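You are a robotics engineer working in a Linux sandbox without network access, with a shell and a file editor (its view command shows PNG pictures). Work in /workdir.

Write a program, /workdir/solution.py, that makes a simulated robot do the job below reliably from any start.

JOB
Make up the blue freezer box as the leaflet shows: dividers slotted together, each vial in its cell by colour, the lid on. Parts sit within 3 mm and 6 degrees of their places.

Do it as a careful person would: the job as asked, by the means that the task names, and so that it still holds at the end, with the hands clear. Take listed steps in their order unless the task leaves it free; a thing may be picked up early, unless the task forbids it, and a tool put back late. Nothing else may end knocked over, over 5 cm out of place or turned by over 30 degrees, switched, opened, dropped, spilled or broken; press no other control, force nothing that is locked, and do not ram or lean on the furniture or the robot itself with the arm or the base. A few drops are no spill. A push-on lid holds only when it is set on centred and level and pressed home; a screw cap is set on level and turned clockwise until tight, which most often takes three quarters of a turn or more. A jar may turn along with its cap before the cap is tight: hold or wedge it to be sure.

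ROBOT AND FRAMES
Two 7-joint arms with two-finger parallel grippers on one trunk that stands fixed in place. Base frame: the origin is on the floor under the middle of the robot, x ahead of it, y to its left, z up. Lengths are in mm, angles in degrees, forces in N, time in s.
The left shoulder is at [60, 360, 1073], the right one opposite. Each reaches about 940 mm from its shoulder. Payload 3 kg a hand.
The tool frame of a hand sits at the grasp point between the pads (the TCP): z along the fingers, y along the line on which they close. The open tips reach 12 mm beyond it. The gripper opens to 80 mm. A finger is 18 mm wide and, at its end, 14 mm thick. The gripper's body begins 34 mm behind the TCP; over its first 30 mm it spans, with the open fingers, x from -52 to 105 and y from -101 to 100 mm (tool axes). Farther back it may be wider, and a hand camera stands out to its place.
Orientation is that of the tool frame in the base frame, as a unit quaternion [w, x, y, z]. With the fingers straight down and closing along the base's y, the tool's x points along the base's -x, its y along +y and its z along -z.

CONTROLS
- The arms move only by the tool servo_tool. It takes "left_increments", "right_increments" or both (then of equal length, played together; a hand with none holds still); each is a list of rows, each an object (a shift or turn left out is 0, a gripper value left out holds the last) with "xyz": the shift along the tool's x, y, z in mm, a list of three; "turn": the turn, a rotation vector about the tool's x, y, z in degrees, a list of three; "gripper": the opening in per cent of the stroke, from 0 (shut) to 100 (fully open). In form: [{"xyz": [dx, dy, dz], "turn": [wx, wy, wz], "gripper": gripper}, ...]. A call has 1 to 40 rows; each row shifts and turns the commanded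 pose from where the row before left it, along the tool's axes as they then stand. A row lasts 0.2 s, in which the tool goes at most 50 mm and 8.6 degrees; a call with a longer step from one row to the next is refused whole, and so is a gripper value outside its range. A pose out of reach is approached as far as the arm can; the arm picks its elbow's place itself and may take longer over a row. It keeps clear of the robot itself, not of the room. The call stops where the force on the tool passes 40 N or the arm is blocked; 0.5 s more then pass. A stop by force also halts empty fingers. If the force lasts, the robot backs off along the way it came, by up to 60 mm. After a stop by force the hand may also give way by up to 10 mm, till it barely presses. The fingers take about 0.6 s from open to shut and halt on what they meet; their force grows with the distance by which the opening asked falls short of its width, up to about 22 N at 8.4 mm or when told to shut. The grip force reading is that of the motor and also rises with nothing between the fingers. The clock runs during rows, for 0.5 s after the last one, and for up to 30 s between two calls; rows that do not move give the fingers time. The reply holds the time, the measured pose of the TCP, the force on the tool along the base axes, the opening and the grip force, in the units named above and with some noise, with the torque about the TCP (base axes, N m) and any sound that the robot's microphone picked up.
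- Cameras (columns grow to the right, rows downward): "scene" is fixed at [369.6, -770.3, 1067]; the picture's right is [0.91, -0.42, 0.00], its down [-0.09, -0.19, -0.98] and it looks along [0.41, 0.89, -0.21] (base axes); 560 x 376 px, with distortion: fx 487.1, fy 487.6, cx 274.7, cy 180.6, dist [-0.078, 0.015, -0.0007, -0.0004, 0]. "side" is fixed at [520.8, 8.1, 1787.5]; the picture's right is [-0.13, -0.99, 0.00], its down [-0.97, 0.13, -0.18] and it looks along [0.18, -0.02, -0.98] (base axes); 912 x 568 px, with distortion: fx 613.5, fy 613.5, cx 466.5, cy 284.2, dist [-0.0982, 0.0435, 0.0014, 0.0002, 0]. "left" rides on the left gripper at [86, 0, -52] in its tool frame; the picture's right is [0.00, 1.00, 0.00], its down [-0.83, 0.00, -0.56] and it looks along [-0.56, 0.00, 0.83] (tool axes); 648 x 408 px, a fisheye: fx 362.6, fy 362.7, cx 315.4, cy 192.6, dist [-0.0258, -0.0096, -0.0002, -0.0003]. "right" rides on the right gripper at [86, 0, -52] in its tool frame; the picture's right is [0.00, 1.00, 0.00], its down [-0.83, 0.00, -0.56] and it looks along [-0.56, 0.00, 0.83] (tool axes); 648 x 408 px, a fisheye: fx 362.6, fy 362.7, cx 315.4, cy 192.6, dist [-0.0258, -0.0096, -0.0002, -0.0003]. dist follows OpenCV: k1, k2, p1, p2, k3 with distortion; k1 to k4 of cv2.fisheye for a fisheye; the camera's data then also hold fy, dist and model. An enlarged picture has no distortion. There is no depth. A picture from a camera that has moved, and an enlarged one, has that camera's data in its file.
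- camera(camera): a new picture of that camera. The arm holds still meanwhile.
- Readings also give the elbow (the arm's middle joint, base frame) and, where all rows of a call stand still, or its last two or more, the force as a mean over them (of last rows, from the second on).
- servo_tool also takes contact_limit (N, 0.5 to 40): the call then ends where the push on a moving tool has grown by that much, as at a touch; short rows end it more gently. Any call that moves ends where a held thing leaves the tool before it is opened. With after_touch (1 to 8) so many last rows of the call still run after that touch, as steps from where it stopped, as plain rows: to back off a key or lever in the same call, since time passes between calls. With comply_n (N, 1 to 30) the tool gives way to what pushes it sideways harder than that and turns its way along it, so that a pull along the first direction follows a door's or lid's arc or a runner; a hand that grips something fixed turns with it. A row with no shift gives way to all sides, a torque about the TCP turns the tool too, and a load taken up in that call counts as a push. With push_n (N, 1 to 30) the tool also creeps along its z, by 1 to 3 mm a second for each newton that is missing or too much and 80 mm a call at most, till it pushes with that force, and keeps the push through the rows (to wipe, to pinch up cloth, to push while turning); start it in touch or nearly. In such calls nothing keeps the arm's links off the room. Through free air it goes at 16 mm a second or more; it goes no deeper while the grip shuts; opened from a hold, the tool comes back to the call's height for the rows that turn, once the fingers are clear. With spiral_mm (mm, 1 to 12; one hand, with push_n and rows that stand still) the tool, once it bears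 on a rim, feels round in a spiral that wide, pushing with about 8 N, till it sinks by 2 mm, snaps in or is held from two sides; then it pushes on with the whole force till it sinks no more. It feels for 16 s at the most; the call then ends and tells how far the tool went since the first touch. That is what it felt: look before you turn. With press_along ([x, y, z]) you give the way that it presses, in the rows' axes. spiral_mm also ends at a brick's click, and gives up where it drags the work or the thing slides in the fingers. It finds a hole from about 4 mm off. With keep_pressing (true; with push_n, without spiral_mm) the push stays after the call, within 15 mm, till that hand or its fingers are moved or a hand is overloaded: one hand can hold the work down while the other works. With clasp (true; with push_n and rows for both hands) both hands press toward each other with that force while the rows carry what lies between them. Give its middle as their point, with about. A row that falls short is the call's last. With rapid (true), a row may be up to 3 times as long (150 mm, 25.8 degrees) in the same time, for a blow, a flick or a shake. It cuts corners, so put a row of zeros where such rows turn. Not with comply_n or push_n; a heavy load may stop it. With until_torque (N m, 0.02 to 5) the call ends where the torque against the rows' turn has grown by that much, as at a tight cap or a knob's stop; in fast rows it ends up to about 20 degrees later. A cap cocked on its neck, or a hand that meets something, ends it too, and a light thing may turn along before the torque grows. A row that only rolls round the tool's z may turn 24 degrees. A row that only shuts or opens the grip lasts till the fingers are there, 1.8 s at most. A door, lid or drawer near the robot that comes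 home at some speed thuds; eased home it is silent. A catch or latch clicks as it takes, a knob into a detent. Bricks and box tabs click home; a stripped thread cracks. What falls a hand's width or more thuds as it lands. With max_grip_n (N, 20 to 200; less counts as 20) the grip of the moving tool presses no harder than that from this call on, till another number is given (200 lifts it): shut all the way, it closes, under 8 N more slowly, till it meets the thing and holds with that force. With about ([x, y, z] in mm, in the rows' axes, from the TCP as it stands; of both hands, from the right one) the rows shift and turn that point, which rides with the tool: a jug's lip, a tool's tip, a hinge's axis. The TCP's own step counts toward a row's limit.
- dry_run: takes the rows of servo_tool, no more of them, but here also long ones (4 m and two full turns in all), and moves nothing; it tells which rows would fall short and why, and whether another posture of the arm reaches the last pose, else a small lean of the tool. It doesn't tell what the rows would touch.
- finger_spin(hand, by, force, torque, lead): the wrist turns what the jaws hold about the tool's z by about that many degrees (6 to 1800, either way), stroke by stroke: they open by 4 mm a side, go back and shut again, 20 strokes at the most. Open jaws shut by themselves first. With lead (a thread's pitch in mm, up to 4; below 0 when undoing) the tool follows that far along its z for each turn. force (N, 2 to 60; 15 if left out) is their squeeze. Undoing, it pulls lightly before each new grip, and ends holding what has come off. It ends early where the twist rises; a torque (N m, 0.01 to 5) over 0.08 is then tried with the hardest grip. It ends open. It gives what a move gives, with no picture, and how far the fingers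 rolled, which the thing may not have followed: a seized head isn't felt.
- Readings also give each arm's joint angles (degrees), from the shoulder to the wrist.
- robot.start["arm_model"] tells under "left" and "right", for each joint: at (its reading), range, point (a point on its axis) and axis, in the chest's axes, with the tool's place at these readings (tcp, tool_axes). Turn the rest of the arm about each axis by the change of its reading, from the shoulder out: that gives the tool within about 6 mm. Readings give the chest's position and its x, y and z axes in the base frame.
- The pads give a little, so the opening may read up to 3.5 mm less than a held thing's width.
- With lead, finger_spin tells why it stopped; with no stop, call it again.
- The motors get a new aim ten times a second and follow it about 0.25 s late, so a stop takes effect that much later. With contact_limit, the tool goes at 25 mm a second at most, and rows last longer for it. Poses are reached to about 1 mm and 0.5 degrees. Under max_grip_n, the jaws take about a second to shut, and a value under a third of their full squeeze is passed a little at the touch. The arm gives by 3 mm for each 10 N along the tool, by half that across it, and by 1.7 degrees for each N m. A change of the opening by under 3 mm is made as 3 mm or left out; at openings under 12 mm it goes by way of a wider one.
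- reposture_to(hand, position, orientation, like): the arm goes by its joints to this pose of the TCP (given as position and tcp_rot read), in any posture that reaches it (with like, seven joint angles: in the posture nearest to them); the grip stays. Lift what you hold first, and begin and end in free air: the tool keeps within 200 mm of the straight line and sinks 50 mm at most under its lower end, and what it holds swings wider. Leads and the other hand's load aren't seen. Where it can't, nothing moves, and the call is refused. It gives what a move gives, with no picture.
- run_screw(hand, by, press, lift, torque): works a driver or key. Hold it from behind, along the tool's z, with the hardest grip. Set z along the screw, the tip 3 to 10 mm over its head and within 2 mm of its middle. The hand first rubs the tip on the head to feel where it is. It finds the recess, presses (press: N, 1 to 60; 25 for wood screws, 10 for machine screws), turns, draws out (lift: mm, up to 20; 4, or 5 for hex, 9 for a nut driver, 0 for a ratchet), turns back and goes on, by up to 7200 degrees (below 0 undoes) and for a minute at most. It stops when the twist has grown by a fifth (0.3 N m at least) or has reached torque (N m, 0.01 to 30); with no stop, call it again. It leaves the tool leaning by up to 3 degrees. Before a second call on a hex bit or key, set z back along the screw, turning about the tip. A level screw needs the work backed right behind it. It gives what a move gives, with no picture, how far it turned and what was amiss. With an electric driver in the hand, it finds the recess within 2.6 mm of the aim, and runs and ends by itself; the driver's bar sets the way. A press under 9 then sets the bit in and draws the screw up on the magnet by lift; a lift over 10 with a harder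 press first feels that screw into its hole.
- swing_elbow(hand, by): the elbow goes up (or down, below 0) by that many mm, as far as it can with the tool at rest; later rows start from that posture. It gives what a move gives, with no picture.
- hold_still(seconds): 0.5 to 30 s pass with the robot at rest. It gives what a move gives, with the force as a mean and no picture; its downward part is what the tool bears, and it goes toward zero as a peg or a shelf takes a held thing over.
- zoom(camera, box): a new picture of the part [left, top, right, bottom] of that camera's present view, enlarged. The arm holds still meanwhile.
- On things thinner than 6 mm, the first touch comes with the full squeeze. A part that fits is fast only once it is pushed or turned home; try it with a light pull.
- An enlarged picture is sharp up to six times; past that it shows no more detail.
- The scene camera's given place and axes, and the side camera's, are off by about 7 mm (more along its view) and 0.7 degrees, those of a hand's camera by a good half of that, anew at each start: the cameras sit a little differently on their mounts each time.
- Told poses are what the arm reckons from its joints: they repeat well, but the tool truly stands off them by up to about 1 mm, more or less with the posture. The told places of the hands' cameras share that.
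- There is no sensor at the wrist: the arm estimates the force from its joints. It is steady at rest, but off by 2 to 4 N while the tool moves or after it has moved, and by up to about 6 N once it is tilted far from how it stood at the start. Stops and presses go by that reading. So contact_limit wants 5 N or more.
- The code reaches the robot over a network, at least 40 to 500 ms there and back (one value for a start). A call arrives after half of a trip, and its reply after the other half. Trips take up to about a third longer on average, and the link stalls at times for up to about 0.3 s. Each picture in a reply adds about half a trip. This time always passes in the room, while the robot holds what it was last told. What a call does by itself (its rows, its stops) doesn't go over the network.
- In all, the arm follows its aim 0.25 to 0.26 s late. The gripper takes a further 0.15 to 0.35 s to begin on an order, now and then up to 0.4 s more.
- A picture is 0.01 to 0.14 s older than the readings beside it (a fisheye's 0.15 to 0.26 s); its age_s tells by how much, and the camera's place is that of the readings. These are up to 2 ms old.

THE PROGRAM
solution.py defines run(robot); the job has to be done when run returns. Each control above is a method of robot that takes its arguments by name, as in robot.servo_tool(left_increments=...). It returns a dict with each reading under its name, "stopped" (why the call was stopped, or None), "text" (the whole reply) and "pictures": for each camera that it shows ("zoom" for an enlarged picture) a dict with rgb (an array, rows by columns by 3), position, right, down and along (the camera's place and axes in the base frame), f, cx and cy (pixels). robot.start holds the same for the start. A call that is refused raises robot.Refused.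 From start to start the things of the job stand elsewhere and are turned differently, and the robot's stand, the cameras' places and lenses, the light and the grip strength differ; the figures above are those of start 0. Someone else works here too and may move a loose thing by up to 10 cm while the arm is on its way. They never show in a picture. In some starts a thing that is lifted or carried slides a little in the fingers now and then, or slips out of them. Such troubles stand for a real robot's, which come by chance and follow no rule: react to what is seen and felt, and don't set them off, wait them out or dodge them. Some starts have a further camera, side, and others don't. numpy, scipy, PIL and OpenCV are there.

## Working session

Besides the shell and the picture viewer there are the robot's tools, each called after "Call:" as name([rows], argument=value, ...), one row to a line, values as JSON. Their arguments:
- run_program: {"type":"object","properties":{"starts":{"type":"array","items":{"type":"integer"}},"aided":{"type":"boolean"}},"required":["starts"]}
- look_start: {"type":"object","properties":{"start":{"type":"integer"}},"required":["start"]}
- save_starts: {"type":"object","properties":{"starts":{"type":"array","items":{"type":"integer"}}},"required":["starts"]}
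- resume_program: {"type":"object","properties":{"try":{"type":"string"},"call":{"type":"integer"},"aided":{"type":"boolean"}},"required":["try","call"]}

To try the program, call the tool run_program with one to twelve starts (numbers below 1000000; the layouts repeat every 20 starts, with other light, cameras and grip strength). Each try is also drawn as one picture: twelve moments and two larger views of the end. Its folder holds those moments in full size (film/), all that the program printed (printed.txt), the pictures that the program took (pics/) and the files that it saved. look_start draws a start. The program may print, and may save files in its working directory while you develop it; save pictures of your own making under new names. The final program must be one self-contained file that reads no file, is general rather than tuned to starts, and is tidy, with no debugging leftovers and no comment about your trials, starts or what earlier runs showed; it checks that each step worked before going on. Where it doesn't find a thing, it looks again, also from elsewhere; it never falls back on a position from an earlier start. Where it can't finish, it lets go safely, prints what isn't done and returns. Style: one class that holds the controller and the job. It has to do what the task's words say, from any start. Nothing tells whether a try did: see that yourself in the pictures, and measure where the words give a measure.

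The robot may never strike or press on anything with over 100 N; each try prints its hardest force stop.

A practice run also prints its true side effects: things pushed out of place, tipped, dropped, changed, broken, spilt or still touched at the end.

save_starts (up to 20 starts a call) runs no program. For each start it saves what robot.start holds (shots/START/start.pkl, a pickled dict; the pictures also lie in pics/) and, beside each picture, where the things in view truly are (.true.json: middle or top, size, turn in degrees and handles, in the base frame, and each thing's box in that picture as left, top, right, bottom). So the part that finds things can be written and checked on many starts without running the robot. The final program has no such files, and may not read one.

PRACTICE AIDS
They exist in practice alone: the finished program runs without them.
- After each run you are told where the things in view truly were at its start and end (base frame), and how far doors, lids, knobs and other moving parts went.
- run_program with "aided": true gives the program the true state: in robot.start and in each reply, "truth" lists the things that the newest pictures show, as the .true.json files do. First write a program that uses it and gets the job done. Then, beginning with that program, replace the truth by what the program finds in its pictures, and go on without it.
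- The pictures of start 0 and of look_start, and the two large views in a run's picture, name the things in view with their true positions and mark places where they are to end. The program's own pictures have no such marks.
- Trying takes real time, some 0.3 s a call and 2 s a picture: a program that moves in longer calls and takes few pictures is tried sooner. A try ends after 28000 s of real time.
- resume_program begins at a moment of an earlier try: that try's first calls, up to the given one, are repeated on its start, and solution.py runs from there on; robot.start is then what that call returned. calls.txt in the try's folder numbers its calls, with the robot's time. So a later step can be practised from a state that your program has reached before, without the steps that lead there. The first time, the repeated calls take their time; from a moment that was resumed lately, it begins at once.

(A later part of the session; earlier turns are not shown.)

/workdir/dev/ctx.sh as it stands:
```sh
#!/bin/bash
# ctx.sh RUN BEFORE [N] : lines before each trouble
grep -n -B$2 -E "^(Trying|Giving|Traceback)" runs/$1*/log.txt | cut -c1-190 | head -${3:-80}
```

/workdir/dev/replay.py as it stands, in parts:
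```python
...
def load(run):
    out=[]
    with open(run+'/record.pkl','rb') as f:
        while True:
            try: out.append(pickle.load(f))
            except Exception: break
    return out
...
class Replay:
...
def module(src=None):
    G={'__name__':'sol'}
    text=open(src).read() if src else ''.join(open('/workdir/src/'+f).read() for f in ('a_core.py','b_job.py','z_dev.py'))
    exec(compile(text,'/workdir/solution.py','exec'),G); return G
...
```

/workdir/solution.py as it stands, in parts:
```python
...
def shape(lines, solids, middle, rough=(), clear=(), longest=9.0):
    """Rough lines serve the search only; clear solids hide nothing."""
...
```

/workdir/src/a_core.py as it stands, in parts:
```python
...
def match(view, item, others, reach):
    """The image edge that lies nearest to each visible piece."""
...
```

View /tmp/m.png

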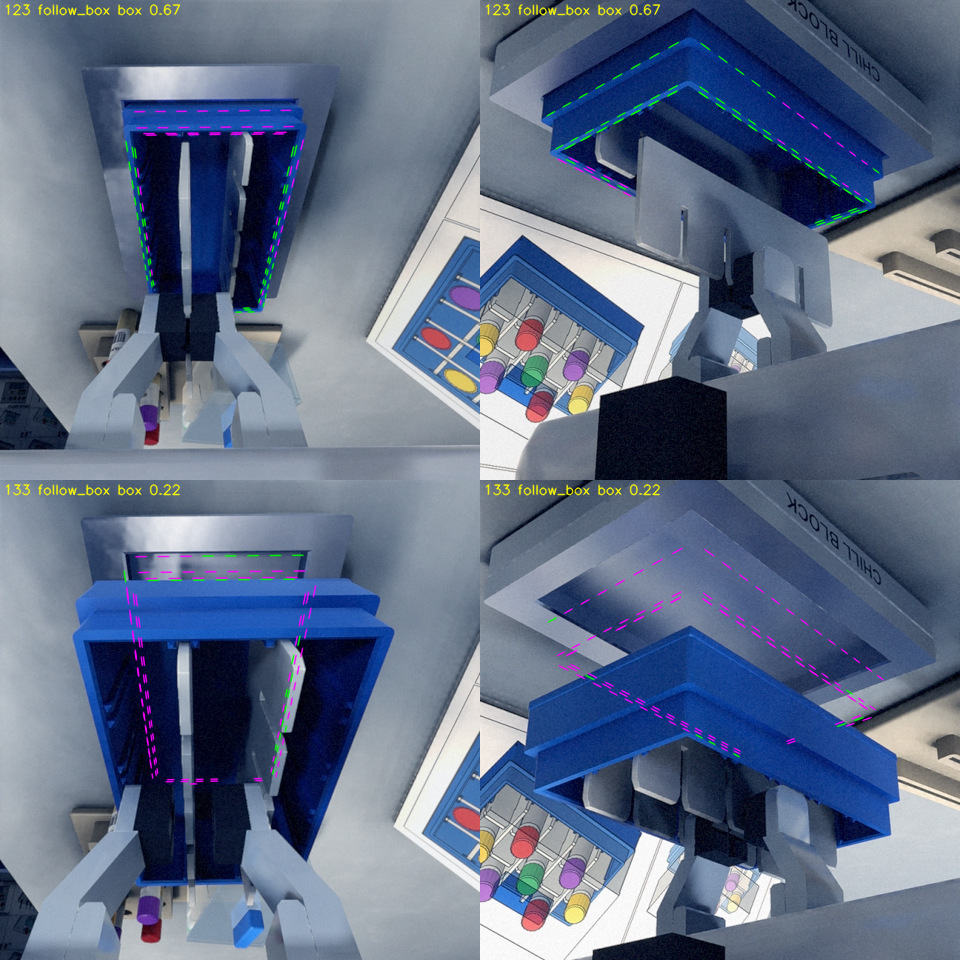

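```bash
cd /workdir && dev/ctx.sh 017_start75 10 14; grep -A12 "^Trying" runs/017_start75/log.txt | cut -c1-170 | grep -E "fit" | head -4; echo; grep -h "fit follow_box" runs/017_*/log.txt | grep -o "q=[0-9.]*" | cut -c3-5 | sort | uniq -c | tr '\n' ' '
```

```text
104-   [94] fit look_at_box  box n=1 q=0.90 at [668.48  50.06 763.5 ] yaw -90.1 lean 0.1 d [ 0.17 -0.02  0.14] [ 0.    0.05 -0.03]
105-   [94] fit measure_load  long divider n=2 q=0.88 at [678.89  49.63 801.96] yaw -90.1 lean 0.1 d [ 0.86 -0.26 -0.24] [ 0.02  0.02 -0.15]
106-   [95] t=174.2 servo left [679.0, 51.4, 838.8] w 1.4 F [-0.7, 1.1, 0.5] {'contact_limit': 10} 
107-   [96] t=175.4 servo left [678.5, 50.5, 836.5] w 1.4 F [-1.5, 0.3, -0.3] {'contact_limit': 10} 
108-   [97] t=176.7 servo left [678.7, 50.2, 833.9] w 1.4 F [-1.1, 0.6, 0.9] {'contact_limit': 10} 
109-   [98] t=179.8 servo left [679.3, 50.6, 806.5] w 1.4 F [-1.0, 0.4, 0.8] {'contact_limit': 10} 
110-   [99] t=181.1 servo left [679.1, 50.7, 802.8] w 1.4 F [-1.6, 0.3, 1.1] {'contact_limit': 10} 
111-   [100] t=182.7 servo left [678.7, 50.7, 802.8] w 13.2 F [-3.7, 0.1, 0.0]  
112-   [101] t=184.6 servo left [678.2, 50.9, 856.3] w 13.4 F [-0.8, 0.4, 0.0]  
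113-   [104] fit follow_box  box n=2 q=0.35 at [668.02  50.42 763.57] yaw -90.7 lean 0.0 d [-0.22 -0.47  0.21] [-0.01 -0.   -0.63]
114:Trying again: the box is not where it was.
   [119] fit follow_box  box n=4 q=0.55 at [667.73  49.81 763.47] yaw -91.0 lean 0.0 d [ 0.39 -0.77  0.11] [ 0.    0.   -0.95]
   [119] fit <genexpr>  vial board n=4 q=0.67 at [ 647.09 -180.95  740.38] yaw -90.1 lean 0.0 d [ 1.45 -0.67 -0.08] [-0.01 -0.02 -0.18]
   [119] fit take_stock  short divider n=4 q=0.74 at [597.34 240.28 750.52] yaw -89.7 lean 0.1 d [-0.96 -0.35  0.16] [ 0.14 -0.08  0.2 ]
   [119] fit take_stock  short divider n=4 q=0.76 at [637.59 240.83 750.33] yaw -89.6 lean 0.2 d [-1.79 -0.32 -0.05] [0.43 0.03 0.34]

      1 0.1      12 0.2      10 0.3       3 0.4      43 0.5     139 0.6     276 0.7      74 0.8 
```

```bash
cd /workdir && dev/ctx.sh 017_start65 5 30; grep UNKNOWN runs/017_*/log.txt | cut -c1-150
```

```text
210-   [181] t=257.4 servo left [645.9, 292.6, 790.4] w 13.6 F [-0.7, -1.2, 0.0] {'contact_limit': 10} 
211-   [182] t=258.8 servo left [645.7, 292.6, 790.3] w 1.6 F [-0.8, -1.4, 0.1]  
212-   [183] t=260.6 servo left [644.9, 292.7, 819.8] w 1.6 F [-0.4, -1.3, -2.5]  
213-   [184] t=262.2 servo left [644.8, 292.9, 880.7] w 1.6 F [-0.9, 1.1, -0.5]  
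214-   [185] t=264.1 servo left [663.8, 211.7, 880.5] w 0.0 F [-1.7, 0.3, 0.3]  stopped in row 7 (left hand): the held thing left the tool; the commanded pose is now the measured one
215:Trying again: the short divider slipped from the fingers.
--
231-   [200] UNKNOWN short divider at (728.0, 225.0, 741.0) tilt 90 off 143
232-   [201] t=287.9 servo left [592.6, 105.1, 971.0] w 12.8 F [0.9, 0.8, 0.1]  
233-   [202] t=292.6 repos left [603.0, 289.6, 930.6] w 12.8 F [-0.3, -2.0, -0.5]  
234-   [203] t=294.0 servo left [603.0, 289.9, 860.0] w 12.8 F [-2.6, -0.2, -0.6]  
235-   [205] fit pick  short divider n=1 q=0.46 at [607.01 290.31 750.23] yaw -82.4 lean 2.2 d [-0.01  2.42  0.01] [0.2  0.01 0.53]
236:Trying again: the short divider is not where it was.
--
286-   [226] t=337.2 servo left [593.0, 377.8, 790.1] w 12.6 F [0.4, -0.2, -0.4] {'contact_limit': 10} 
287-   [227] t=338.4 servo left [592.9, 377.8, 790.0] w 1.6 F [0.3, 0.3, -0.4]  
288-   [228] t=340.1 servo left [592.8, 377.8, 820.1] w 1.6 F [0.1, -1.6, 0.7]  
289-   [229] t=341.6 servo left [593.3, 377.5, 880.6] w 1.6 F [-0.5, -2.0, -1.5]  
290-   [230] t=344.1 servo left [654.4, 236.7, 882.8] w 0.0 F [-0.8, 0.3, -2.4]  stopped in row 10 (left hand): the held thing left the tool; the commanded pose is now the measured one
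291:Trying again: the short divider slipped from the fingers.
runs/017_start65/log.txt:   [200] UNKNOWN short divider at (728.0, 225.0, 741.0) tilt 90 off 143
runs/017_start75/log.txt:   [119] UNKNOWN long divider at (679.0, 50.0, 788.0) tilt 8 off 5
```

```bash
cd /workdir && sed -n 216,231p runs/017_start65/log.txt | cut -c1-150 | grep -E "divider"; echo; grep -h "fit find_held" runs/01[67]_*/log.txt | grep -o "q=[0-9.]*" | cut -c3-5 | sort | uniq -c | tr '\n' ' '; echo; grep  "fit find_held" runs/01[67]_*/log.txt | grep -E "q=0.[3-6]" | cut -c6-150 | sed 's/log.txt: *//; s/fit find_held_dividers//'; QUIET=1 OLD=1 python3 dev/replay.py 017_start65 200 200 find_held
```

```text
   [200] fit <genexpr>  divider board n=4 q=0.79 at [649.09 340.64 740.17] yaw -82.3 lean 0.0 d [-0.58  0.18 -0.13] [ 0.    0.01 -0.18]
   [200] fit take_stock  short divider n=4 q=0.81 at [593.5  378.41 750.2 ] yaw -82.0 lean 0.4 d [-0.91  0.17 -0.12] [ 0.4  -0.09  0.39]
   [200] fit take_stock  short divider n=4 q=0.83 at [633.5  384.49 750.07] yaw -82.0 lean 0.5 d [-1.35  0.17 -0.23] [-0.08  0.02  0.1 ]
   [200] fit find_held_dividers  long divider n=4 q=0.37 at [679.04 343.82 750.14] yaw -81.9 lean 1.6 d [ 0.84 -2.71 -0.05] [ 1.57 -0.04  0.39]
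   [200] fit find_held_dividers  long divider n=4 q=0.34 at [715.33 350.52 750.15] yaw -82.0 lean 0.1 d [-0.93 -3.05 -0.04] [0.04 0.   0.27]
   [200] fit find_held_dividers  short divider n=4 q=0.55 at [604.51 289.99 750.14] yaw -82.9 lean 2.0 d [-0.77 -1.98 -0.04] [ 1.96  0.   -0.61]
   [200] fit find_held_dividers  short divider n=4 q=0.38 at [643.13 293.71 750.14] yaw -82.5 lean 0.5 d [ 0.71 -2.43 -0.02] [ 0.48 -0.01 -0.23]
   [200] UNKNOWN short divider at (728.0, 225.0, 741.0) tilt 90 off 143

      1 0.1       9 0.2      30 0.3      32 0.4       5 0.5       5 0.6      67 0.7      72 0.8       4 0.9 
016_start40/[60]   short divider n=4 q=0.69 at [677.74 199.72 750.38] yaw -93.8 lean 0.2 d [0.88 0.08 0.04] [ 0.
016_start41/[277]   long divider n=4 q=0.44 at [614.05 288.23 750.07] yaw -84.4 lean 0.5 d [-0.18 -0.64  0.04] [
016_start41/[277]   long divider n=4 q=0.50 at [646.85 292.47 749.9 ] yaw -84.6 lean 2.2 d [-1.32 -6.51 -0.17] [
016_start41/[277]   short divider n=4 q=0.53 at [537.44 236.83 749.92] yaw -84.6 lean 0.0 d [-1.23  0.5  -0.07] 
016_start41/[277]   short divider n=4 q=0.47 at [530.04 323.9  749.97] yaw -84.7 lean 0.4 d [ 1.39  1.54 -0.03] 
016_start41/[277]   short divider n=4 q=0.40 at [579.5  240.59 750.04] yaw -84.9 lean 0.4 d [-1.01  2.93  0.04] 
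016_start41/[277]   short divider n=4 q=0.49 at [565.88 327.31 749.98] yaw -84.8 lean 1.2 d [ 1.37 -3.3  -0.05] 
016_start41/[302]   long divider n=4 q=0.42 at [612.65 283.78 749.86] yaw -84.7 lean 0.1 d [ 4.33 -3.   -0.04] [
016_start41/[302]   short divider n=4 q=0.43 at [536.68 235.68 749.83] yaw -84.6 lean 0.3 d [ 0.01 -0.99 -0.02] 
016_start41/[302]   short divider n=4 q=0.45 at [528.55 323.3  749.81] yaw -84.5 lean 0.1 d [ 2.02 -1.03 -0.06] 
016_start41/[302]   short divider n=4 q=0.41 at [579.89 240.39 749.94] yaw -84.8 lean 0.8 d [-0.57  2.75  0.06] 
016_start41/[302]   short divider n=4 q=0.35 at [565.54 327.32 749.86] yaw -84.7 lean 0.6 d [ 1.52 -4.06 -0.04] 
016_start42/[101]   long divider n=4 q=0.41 at [698.88 332.84 749.79] yaw -66.3 lean 2.6 d [ 0.68 -3.01 -0.14] [
016_start42/[211]   short divider n=4 q=0.45 at [645.58 259.64 749.76] yaw -65.9 lean 1.0 d [ 0.77  2.4  -0.1 ] 
016_start44/[101]   long divider n=4 q=0.38 at [684.33 352.43 750.69] yaw -75.6 lean 1.4 d [1.55 4.72 0.07] [-1.
016_start44/[211]   long divider n=4 q=0.36 at [680.65 349.92 750.67] yaw -76.1 lean 0.5 d [2.67 0.11 0.15] [-0.
016_start44/[211]   short divider n=4 q=0.37 at [612.58 290.41 750.42] yaw -76.0 lean 0.2 d [-0.78  1.67 -0.03] 
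016_start44/[302]   long divider n=4 q=0.42 at [679.13 350.43 750.53] yaw -75.9 lean 0.0 d [ 0.56 -0.88  0.02] [
016_start44/[302]   short divider n=4 q=0.40 at [610.02 286.81 750.46] yaw -76.1 lean 0.2 d [ 0.61 -1.44  0.02] 
016_start44/[302]   short divider n=4 q=0.35 at [649.2  297.63 750.49] yaw -76.3 lean 0.1 d [-0.43 -0.62  0.01] 
016_start44/[411]   long divider n=4 q=0.40 at [678.63 352.89 750.48] yaw -76.5 lean 0.7 d [-0.37 -1.74 -0.03] [
016_start44/[411]   long divider n=4 q=0.30 at [716.49 358.43 750.59] yaw -76.4 lean 0.6 d [ 3.24 -0.96  0.04] [
016_start44/[411]   short divider n=4 q=0.49 at [610.85 290.57 750.42] yaw -76.2 lean 0.3 d [-0.95  0.13 -0.02] 
016_start44/[411]   short divider n=4 q=0.41 at [588.2  376.29 750.41] yaw -76.6 lean 1.2 d [ 0.4  -2.3  -0.02] 
016_start44/[411]   short divider n=4 q=0.34 at [653.36 301.37 750.57] yaw -76.6 lean 1.4 d [-1.34  4.55  0.08] 
016_start44/[411]   short divider n=4 q=0.33 at [629.31 386.35 750.46] yaw -76.3 lean 0.4 d [ 0.4   0.46 -0.01] 
016_start45/[105]   long divider n=4 q=0.31 at [678.99 345.66 750.38] yaw -82.0 lean 0.1 d [-1.65 -0.68 -0.08] [
016_start46/[264]   long divider n=4 q=0.36 at [657.61 239.1  749.7 ] yaw -81.8 lean 0.3 d [ 0.93 -2.71 -0.02] [
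016_start46/[264]   long divider n=4 q=0.42 at [694.37 242.8  749.73] yaw -81.9 lean 1.3 d [ 2.57 -4.63  0.  ] [
016_start46/[264]   short divider n=4 q=0.40 at [584.68 184.18 749.72] yaw -81.9 lean 0.2 d [-0.29 -0.92 -0.  ] 
016_start46/[264]   short divider n=4 q=0.36 at [628.18 190.65 749.81] yaw -81.8 lean 0.5 d [-0.4   3.26  0.09] 
016_start47/[271]   long divider n=4 q=0.30 at [771.91 190.27 750.48] yaw -80.2 lean 0.6 d [-1.15 -0.75  0.03] [
016_start47/[271]   short divider n=4 q=0.41 at [701.61 131.49 750.46] yaw -79.9 lean 0.4 d [-0.19  1.86  0.09] 
016_start47/[271]   short divider n=4 q=0.42 at [739.61 138.33 750.45] yaw -79.8 lean 0.3 d [-0.46  0.42  0.05] 
016_start47/[271]   short divider n=4 q=0.30 at [724.52 226.98 750.43] yaw -79.9 lean 0.0 d [-0.38  0.45  0.  ] 
016_start49/[302]   long divider n=4 q=0.44 at [717.67 189.46 750.04] yaw -76.8 lean 0.8 d [-1.9  -3.8  -0.08] [
016_start49/[302]   long divider n=4 q=0.32 at [756.45 201.15 750.16] yaw -77.1 lean 0.7 d [-4.55 -0.6   0.03] [
016_start49/[302]   short divider n=4 q=0.49 at [649.81 126.71 750.09] yaw -77.1 lean 0.0 d [-1.08 -1.63  0.01] 
016_start49/[302]   short divider n=4 q=0.30 at [632.72 213.98 750.1 ] yaw -77.0 lean 0.2 d [0.05 1.49 0.  ] [-0
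016_start49/[302]   short divider n=4 q=0.50 at [692.42 134.93 750.18] yaw -76.9 lean 0.7 d [0.53 2.13 0.08] [-0
016_start49/[327]   long divider n=4 q=0.40 at [719.03 189.56 749.86] yaw -76.5 lean 1.0 d [-1.   -1.47 -0.07] [
016_start49/[327]   long divider n=4 q=0.31 at [753.23 194.37 749.93] yaw -76.2 lean 0.1 d [ 2.29 -4.52 -0.01] [
016_start49/[327]   short divider n=4 q=0.42 at [651.75 126.93 749.9 ] yaw -76.6 lean 1.4 d [-0.88  1.72 -0.01] 
016_start49/[327]   short divider n=4 q=0.41 at [630.19 214.89 749.9 ] yaw -76.4 lean 2.3 d [-1.45  1.81 -0.02] 
016_start49/[327]   short divider n=4 q=0.37 at [691.76 134.62 750.02] yaw -76.5 lean 0.4 d [1.   1.87 0.1 ] [-0
016_start49/[327]   short divider n=4 q=0.43 at [667.95 222.76 749.89] yaw -77.0 lean 1.3 d [-0.26 -1.51 -0.02] 
016_start51/[60]   long divider n=4 q=0.68 at [811.18 367.29 750.43] yaw -74.7 lean 1.6 d [ 1.52  1.15 -0.08] [1
016_start54/[277]   long divider n=4 q=0.37 at [698.59 230.27 750.56] yaw -80.1 lean 0.0 d [ 3.62 -3.04 -0.06] [
016_start54/[277]   short divider n=4 q=0.41 at [628.58 175.67 750.61] yaw -79.6 lean 0.3 d [-0.25  0.13 -0.01] 
016_start54/[277]   short divider n=4 q=0.34 at [670.16 182.   750.64] yaw -79.8 lean 0.7 d [0.99 2.67 0.01] [-0
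016_start54/[354]   long divider n=4 q=0.44 at [701.12 234.8  750.7 ] yaw -80.2 lean 0.6 d [ 0.7  -0.58  0.12] [
016_start54/[354]   long divider n=4 q=0.37 at [737.41 244.15 750.54] yaw -79.9 lean 2.9 d [-2.21 -3.06 -0.09] [
016_start54/[354]   short divider n=4 q=0.49 at [627.65 179.09 750.64] yaw -79.8 lean 0.2 d [-2.16 -0.98  0.03] 
016_start54/[354]   short divider n=4 q=0.49 at [613.74 266.82 750.54] yaw -79.6 lean 1.5 d [-0.98  1.39 -0.02] 
016_start54/[354]   short divider n=4 q=0.38 at [669.66 184.18 750.59] yaw -80.2 lean 1.0 d [ 0.11  1.88 -0.02] 
016_start54/[354]   short divider n=4 q=0.40 at [654.79 273.36 750.53] yaw -79.7 lean 0.1 d [-0.31  2.16 -0.02] 
016_start58/[157]   long divider n=4 q=0.31 at [830.77 294.91 749.85] yaw -62.8 lean 0.4 d [1.44 0.39 0.03] [-0.
016_start58/[157]   long divider n=4 q=0.31 at [865.86 312.92 749.79] yaw -61.9 lean 1.2 d [ 1.93  2.28 -0.03] [
017_start60/[60]   short divider n=4 q=0.56 at [676.96 200.41 751.01] yaw -93.8 lean 0.4 d [0.76 0.34 0.08] [ 0.
017_start60/[60]   short divider n=4 q=0.64 at [682.97 290.9  751.  ] yaw -94.1 lean 0.4 d [0.08 0.29 0.07] [ 0.
017_start60/[60]   short divider n=4 q=0.63 at [717.18 197.59 750.99] yaw -94.0 lean 0.5 d [0.87 0.6  0.05] [ 0.
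017_start65/[200]   long divider n=4 q=0.37 at [679.04 343.82 750.14] yaw -81.9 lean 1.6 d [ 0.84 -2.71 -0.05] [
017_start65/[200]   long divider n=4 q=0.34 at [715.33 350.52 750.15] yaw -82.0 lean 0.1 d [-0.93 -3.05 -0.04] [
017_start65/[200]   short divider n=4 q=0.55 at [604.51 289.99 750.14] yaw -82.9 lean 2.0 d [-0.77 -1.98 -0.04] 
017_start65/[200]   short divider n=4 q=0.38 at [643.13 293.71 750.14] yaw -82.5 lean 0.5 d [ 0.71 -2.43 -0.02] 
017_start65/[219]   long divider n=4 q=0.36 at [681.25 343.12 750.04] yaw -82.3 lean 0.8 d [ 1.7  -0.16 -0.06] [
017_start65/[219]   short divider n=4 q=0.36 at [604.09 289.36 750.05] yaw -82.3 lean 0.4 d [-0.49 -1.24  0.  ] 
017_start65/[219]   short divider n=4 q=0.33 at [647.4  295.61 750.19] yaw -82.1 lean 0.8 d [-0.82  2.74  0.11] 
017_start65/[245]   long divider n=4 q=0.33 at [715.44 347.35 750.08] yaw -82.3 lean 0.5 d [ 2.37 -3.55 -0.06] [
017_start65/[245]   short divider n=4 q=0.48 at [590.77 378.05 750.07] yaw -82.3 lean 1.4 d [ 0.07 -3.39 -0.01] 
017_start65/[245]   short divider n=4 q=0.43 at [642.15 294.31 750.07] yaw -82.2 lean 0.8 d [ 0.   -3.53 -0.01] 
017_start72/[60]   short divider n=4 q=0.67 at [696.84 338.05 750.44] yaw -90.7 lean 0.2 d [0.33 0.39 0.05] [-0.
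```

View /tmp/m.png

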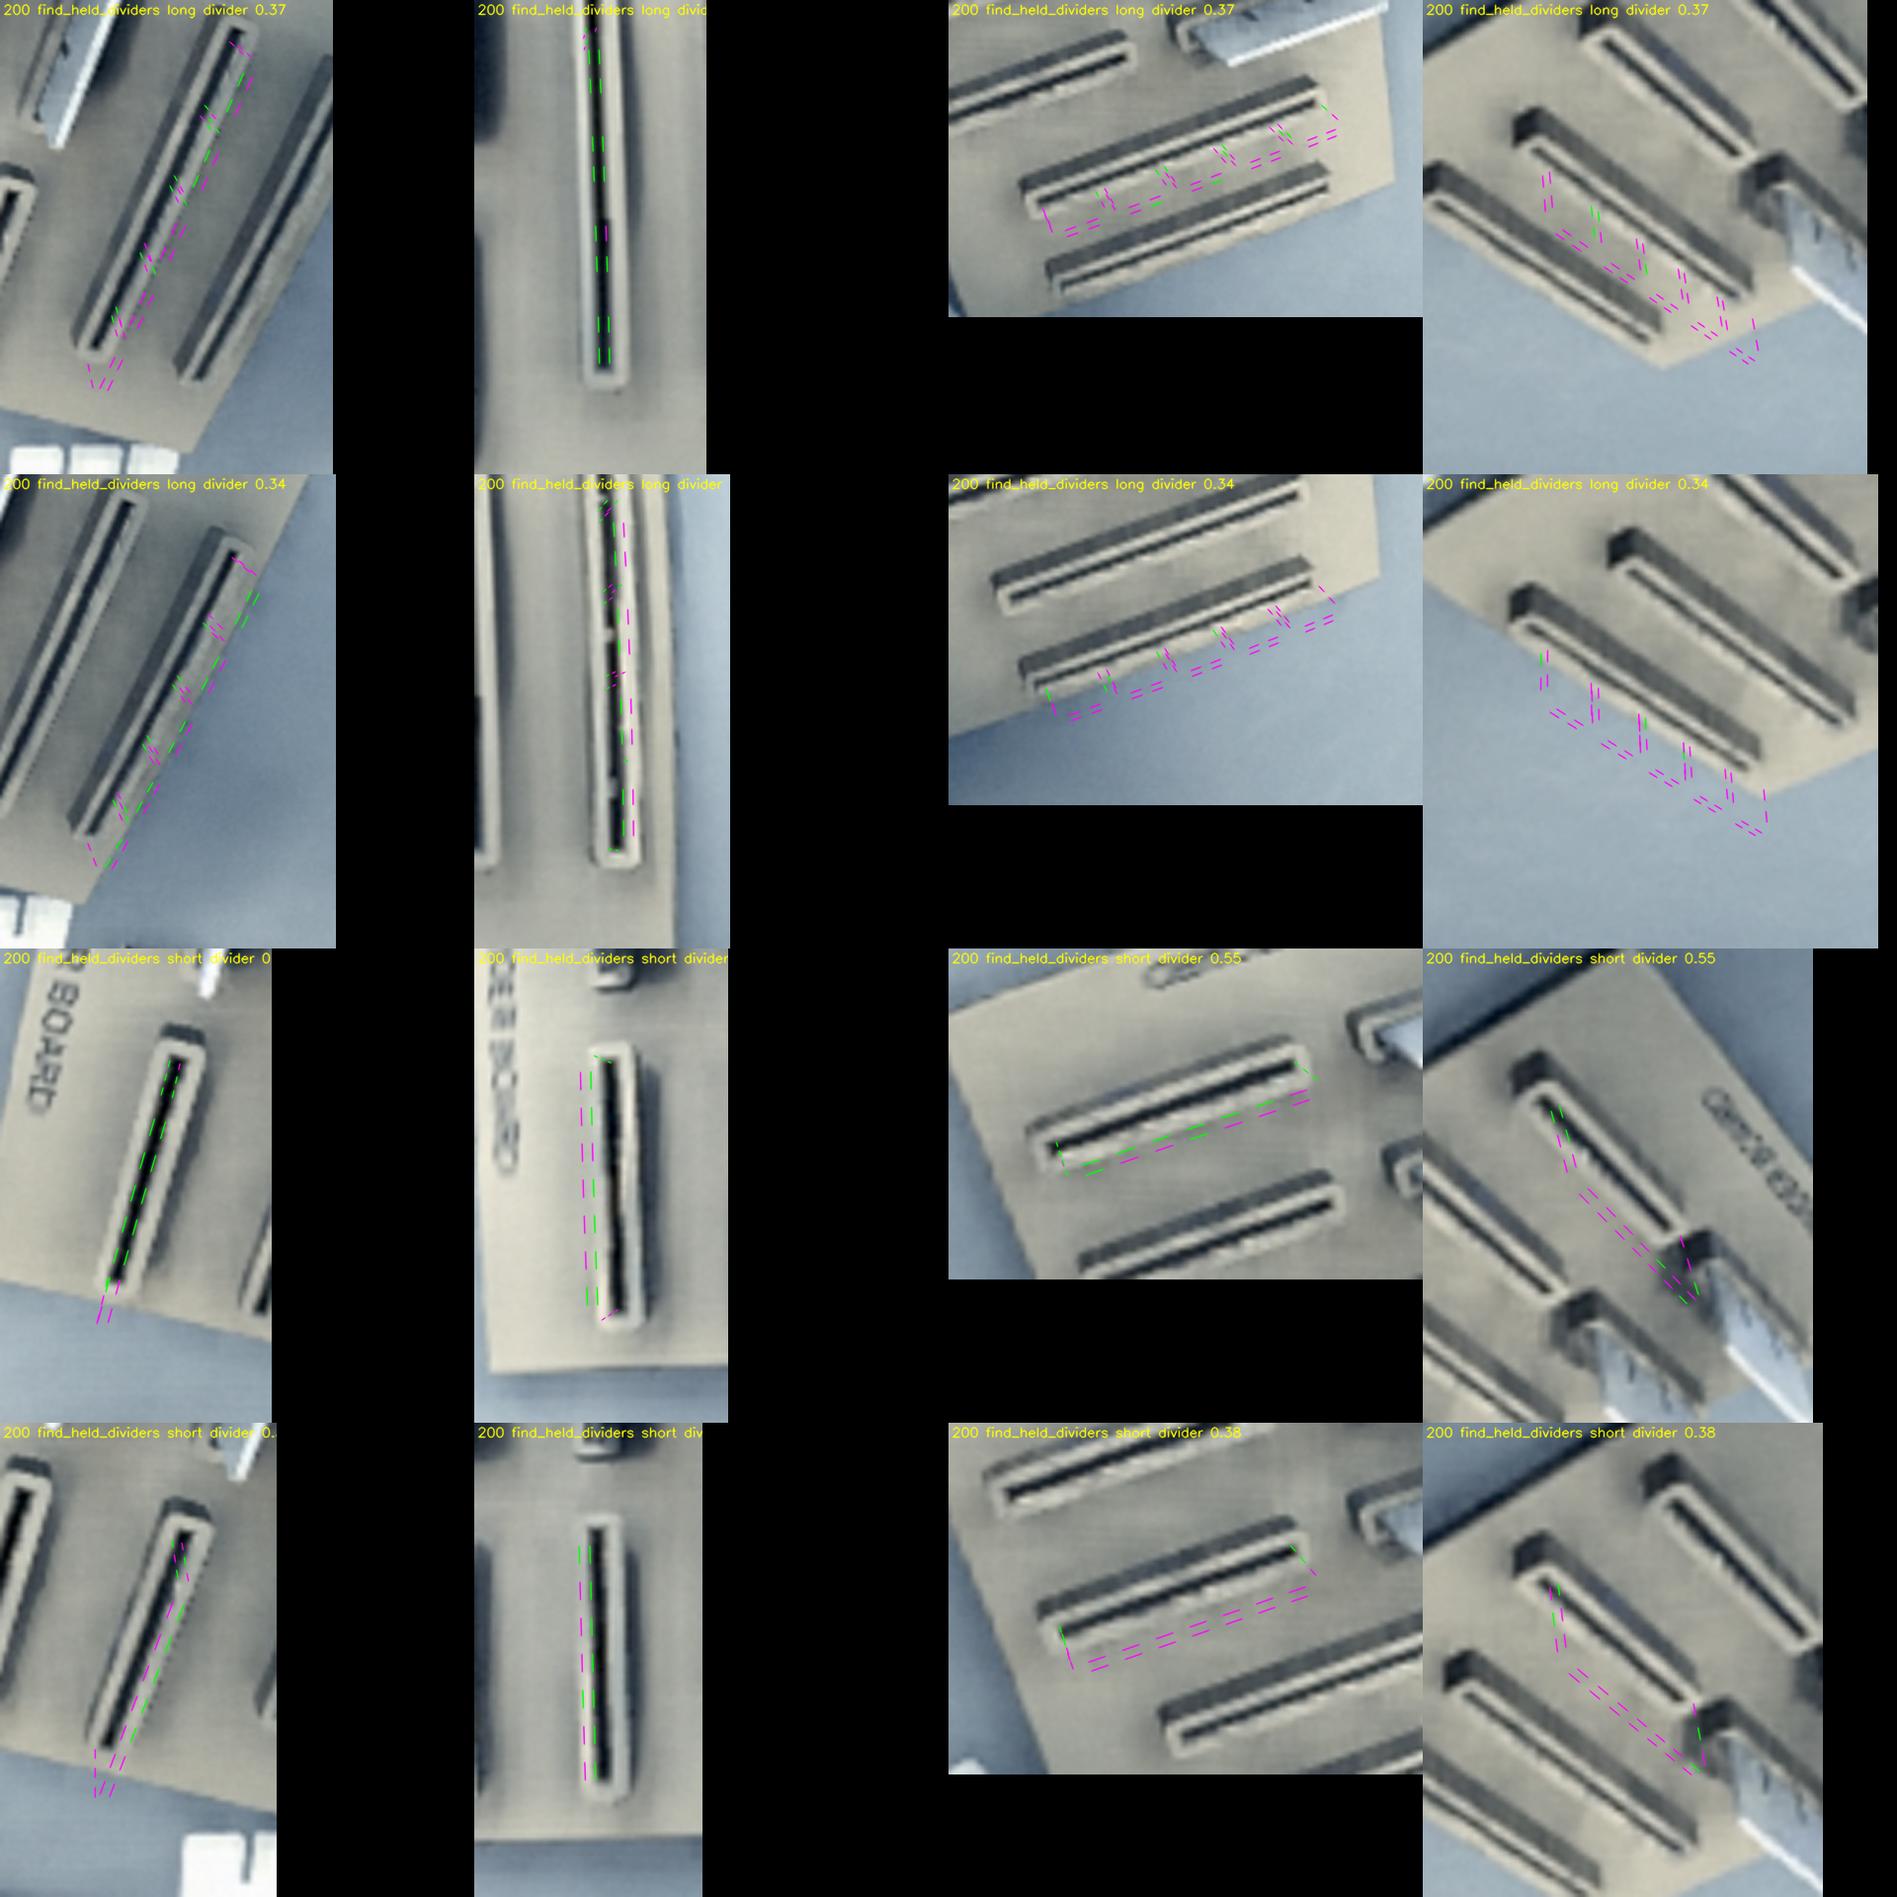

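```bash
cd /workdir/dev && cat > t38.py <<'EOF'
"""top-edge whiteness of held dividers vs empty holders"""
from replay import *
import io,contextlib
out=[]
for run in sorted(glob.glob('/workdir/runs/01[67]_*'))[int(sys.argv[1])::2]:
    log=open(run+'/log.txt').read().split('\n')
    calls=[int(l.split('[')[1].split(']')[0]) for l in log if 'fit find_held' in l]
    last=max([c for c in calls if c<280])
    G=module(run+'/solution.py')
    def hook(views,item,things,q,caller):
        if caller!='find_held_dividers': return
        T=[t for ts in G['_LOG'].truth for t in ts if t['name']==item.kind]
        c=G['moved'](item.pose,(0,0,20)); e=min([np.linalg.norm(c-t['centre']) for t in T]+[99])
        half=item.shape.solids[0,1,0]; tabs=22.5*np.arange(-(half//22.5),half//22.5+1)
        P=G['moved'](item.pose,[(x+d,0,40) for x in tabs for d in (-4,0,4)]); r=[]
        for v in views:
            px=G['project'](v,P); keep=G['inside'](v,px)&~G['hidden'](v,P,[t for t in things if t is not item])
            if keep.any():
                w=G['sample'](v.rgb,px[keep][None])[0].min(-1).astype(float)
                r.append((np.median(w),np.median(w)/np.percentile(v.rgb.min(-1),90),np.median(w)/np.median(v.rgb.min(-1))))
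        out.append((run[-11:],G['_LOG'].calls,q,e,np.array(r)))
    G['_LOG'].hook=hook; G['_LOG'].dump=None
    try:
        with contextlib.redirect_stdout(io.StringIO()): G['run'](Replay(run,last+1))
    except Done: pass
    pickle.dump(out,open(f'/tmp/top{sys.argv[1]}.pkl','wb'))
EOF
(timeout 560 python3 t38.py 0 & timeout 560 python3 t38.py 1; wait) 2>&1 | tail -5; python3 - <<'EOF'
import pickle,numpy as np
np.set_printoptions(precision=2,suppress=True,linewidth=170)
D=pickle.load(open('/tmp/top0.pkl','rb'))+pickle.load(open('/tmp/top1.pkl','rb'))
for lab,sel in(('true',lambda e:e<4),('false',lambda e:e>=20)):
    R=[d for d in D if sel(d[3])]
    print(lab,len(R))
    for k in range(3):
        print('  ',k,'median',np.percentile([np.median(d[4][:,k]) for d in R],(0,5,25,50,75,95,100)),'min',np.percentile([d[4][:,k].min() for d in R],(0,5,25,50,75,95,100)))
EOF
```

```text
true 148
   0 median [161.5  182.88 203.   212.25 222.62 243.78 252.5 ] min [105.   128.35 153.5  179.5  199.   222.65 235.  ]
   1 median [1.01 1.12 1.22 1.3  1.38 1.46 1.49] min [0.56 0.77 1.01 1.14 1.25 1.37 1.45]
   2 median [1.58 1.74 1.91 2.   2.14 2.32 2.43] min [0.79 1.05 1.34 1.6  1.76 1.96 2.18]
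false 41
   0 median [ 32.75  80.    99.   120.   131.5  174.75 183.5 ] min [  0.   0.   5.  57.  86. 135. 151.]
   1 median [0.18 0.46 0.58 0.67 0.75 0.86 0.89] min [0.   0.   0.02 0.32 0.52 0.8  0.84]
   2 median [0.35 0.72 0.9  1.05 1.19 1.34 1.43] min [0.   0.   0.03 0.49 0.83 1.1  1.17]
```

```bash
cd /workdir && python3 - <<'EOF'
import re,glob,numpy as np
np.set_printoptions(precision=2,suppress=True,linewidth=170)
A=[];B=[];L=[]
for f in sorted(glob.glob('runs/01[67]_*/log.txt')):
    if 'start74' in f or 'start40' in f: continue
    by={}
    for l in open(f):
        m=re.match(r'\s+\[(\d+)\] fit (\S+) +box n=(\d) q=([\d.]+)',l)
        if m: by.setdefault(int(m[1]),[]).append((m[2],int(m[3]),float(m[4])))
    for c,v in by.items():
        q=[x[2] for x in v if x[0]=='look_at_box']
        if len(q)==2:
            A.append((v[0][2],max(q),min(q)))
            if max(q)<0.66: L.append((f[5:16],c,A[-1]))
        B+=[x[2] for x in v if x[0]=='follow_box' and x[1]>2]
A=np.array(A); print(len(A),np.percentile(A,(0,0.5,2,10,50),axis=0).T); print(np.percentile(B,(0,2,10,50))); print(L)
EOF
grep -h "fit measure_load" runs/017_*/log.txt | awk '{k=($4=="long"||$4=="short")?$4:$5; for(i=1;i<=NF;i++) if($i~/^q=/) print k, substr($i,3)}' | sort | awk '{n[$1]++; if(n[$1]<=4) printf "%s %s; ", $1,$2}'; echo; for c in pick set_in take_stock; do grep -h "fit $c" runs/017_*/log.txt | awk '{k=($4=="long"||$4=="short")?$4:$5; for(i=1;i<=NF;i++) if($i~/^q=/) print k, substr($i,3)}' | sort | awk '{n[$1]++; if(n[$1]<=4) printf "%s %s; ", $1,$2}'; echo $c; done
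```

```text
875 [[0.42 0.5  0.55 0.61 0.73]
 [0.52 0.69 0.76 0.8  0.89]
 [0.   0.36 0.55 0.69 0.78]]
[0.55 0.6  0.66 0.75]
[('017_start75', 135, (0.42, 0.55, 0.34)), ('017_start75', 139, (0.42, 0.52, 0.36)), ('017_start75', 149, (0.43, 0.52, 0.36))]
lid 0.50; lid 0.50; lid 0.52; lid 0.53; long 0.81; long 0.81; long 0.81; long 0.81; short 0.73; short 0.78; short 0.79; short 0.80; vial 0.59; vial 0.62; vial 0.63; vial 0.63; 
lid 0.53; lid 0.62; lid 0.65; lid 0.66; long 0.79; long 0.79; long 0.80; long 0.82; short 0.46; short 0.71; short 0.72; short 0.73; vial 0.50; vial 0.51; vial 0.53; vial 0.53; pick
lid 0.60; lid 0.61; lid 0.62; lid 0.64; long 0.85; long 0.85; long 0.86; long 0.87; short 0.81; short 0.87; short 0.89; short 0.90; vial 0.63; vial 0.64; vial 0.66; vial 0.66; set_in
lid 0.66; lid 0.76; short 0.70; short 0.74; short 0.76; short 0.76; vial 0.69; vial 0.70; vial 0.70; vial 0.74; take_stock
```

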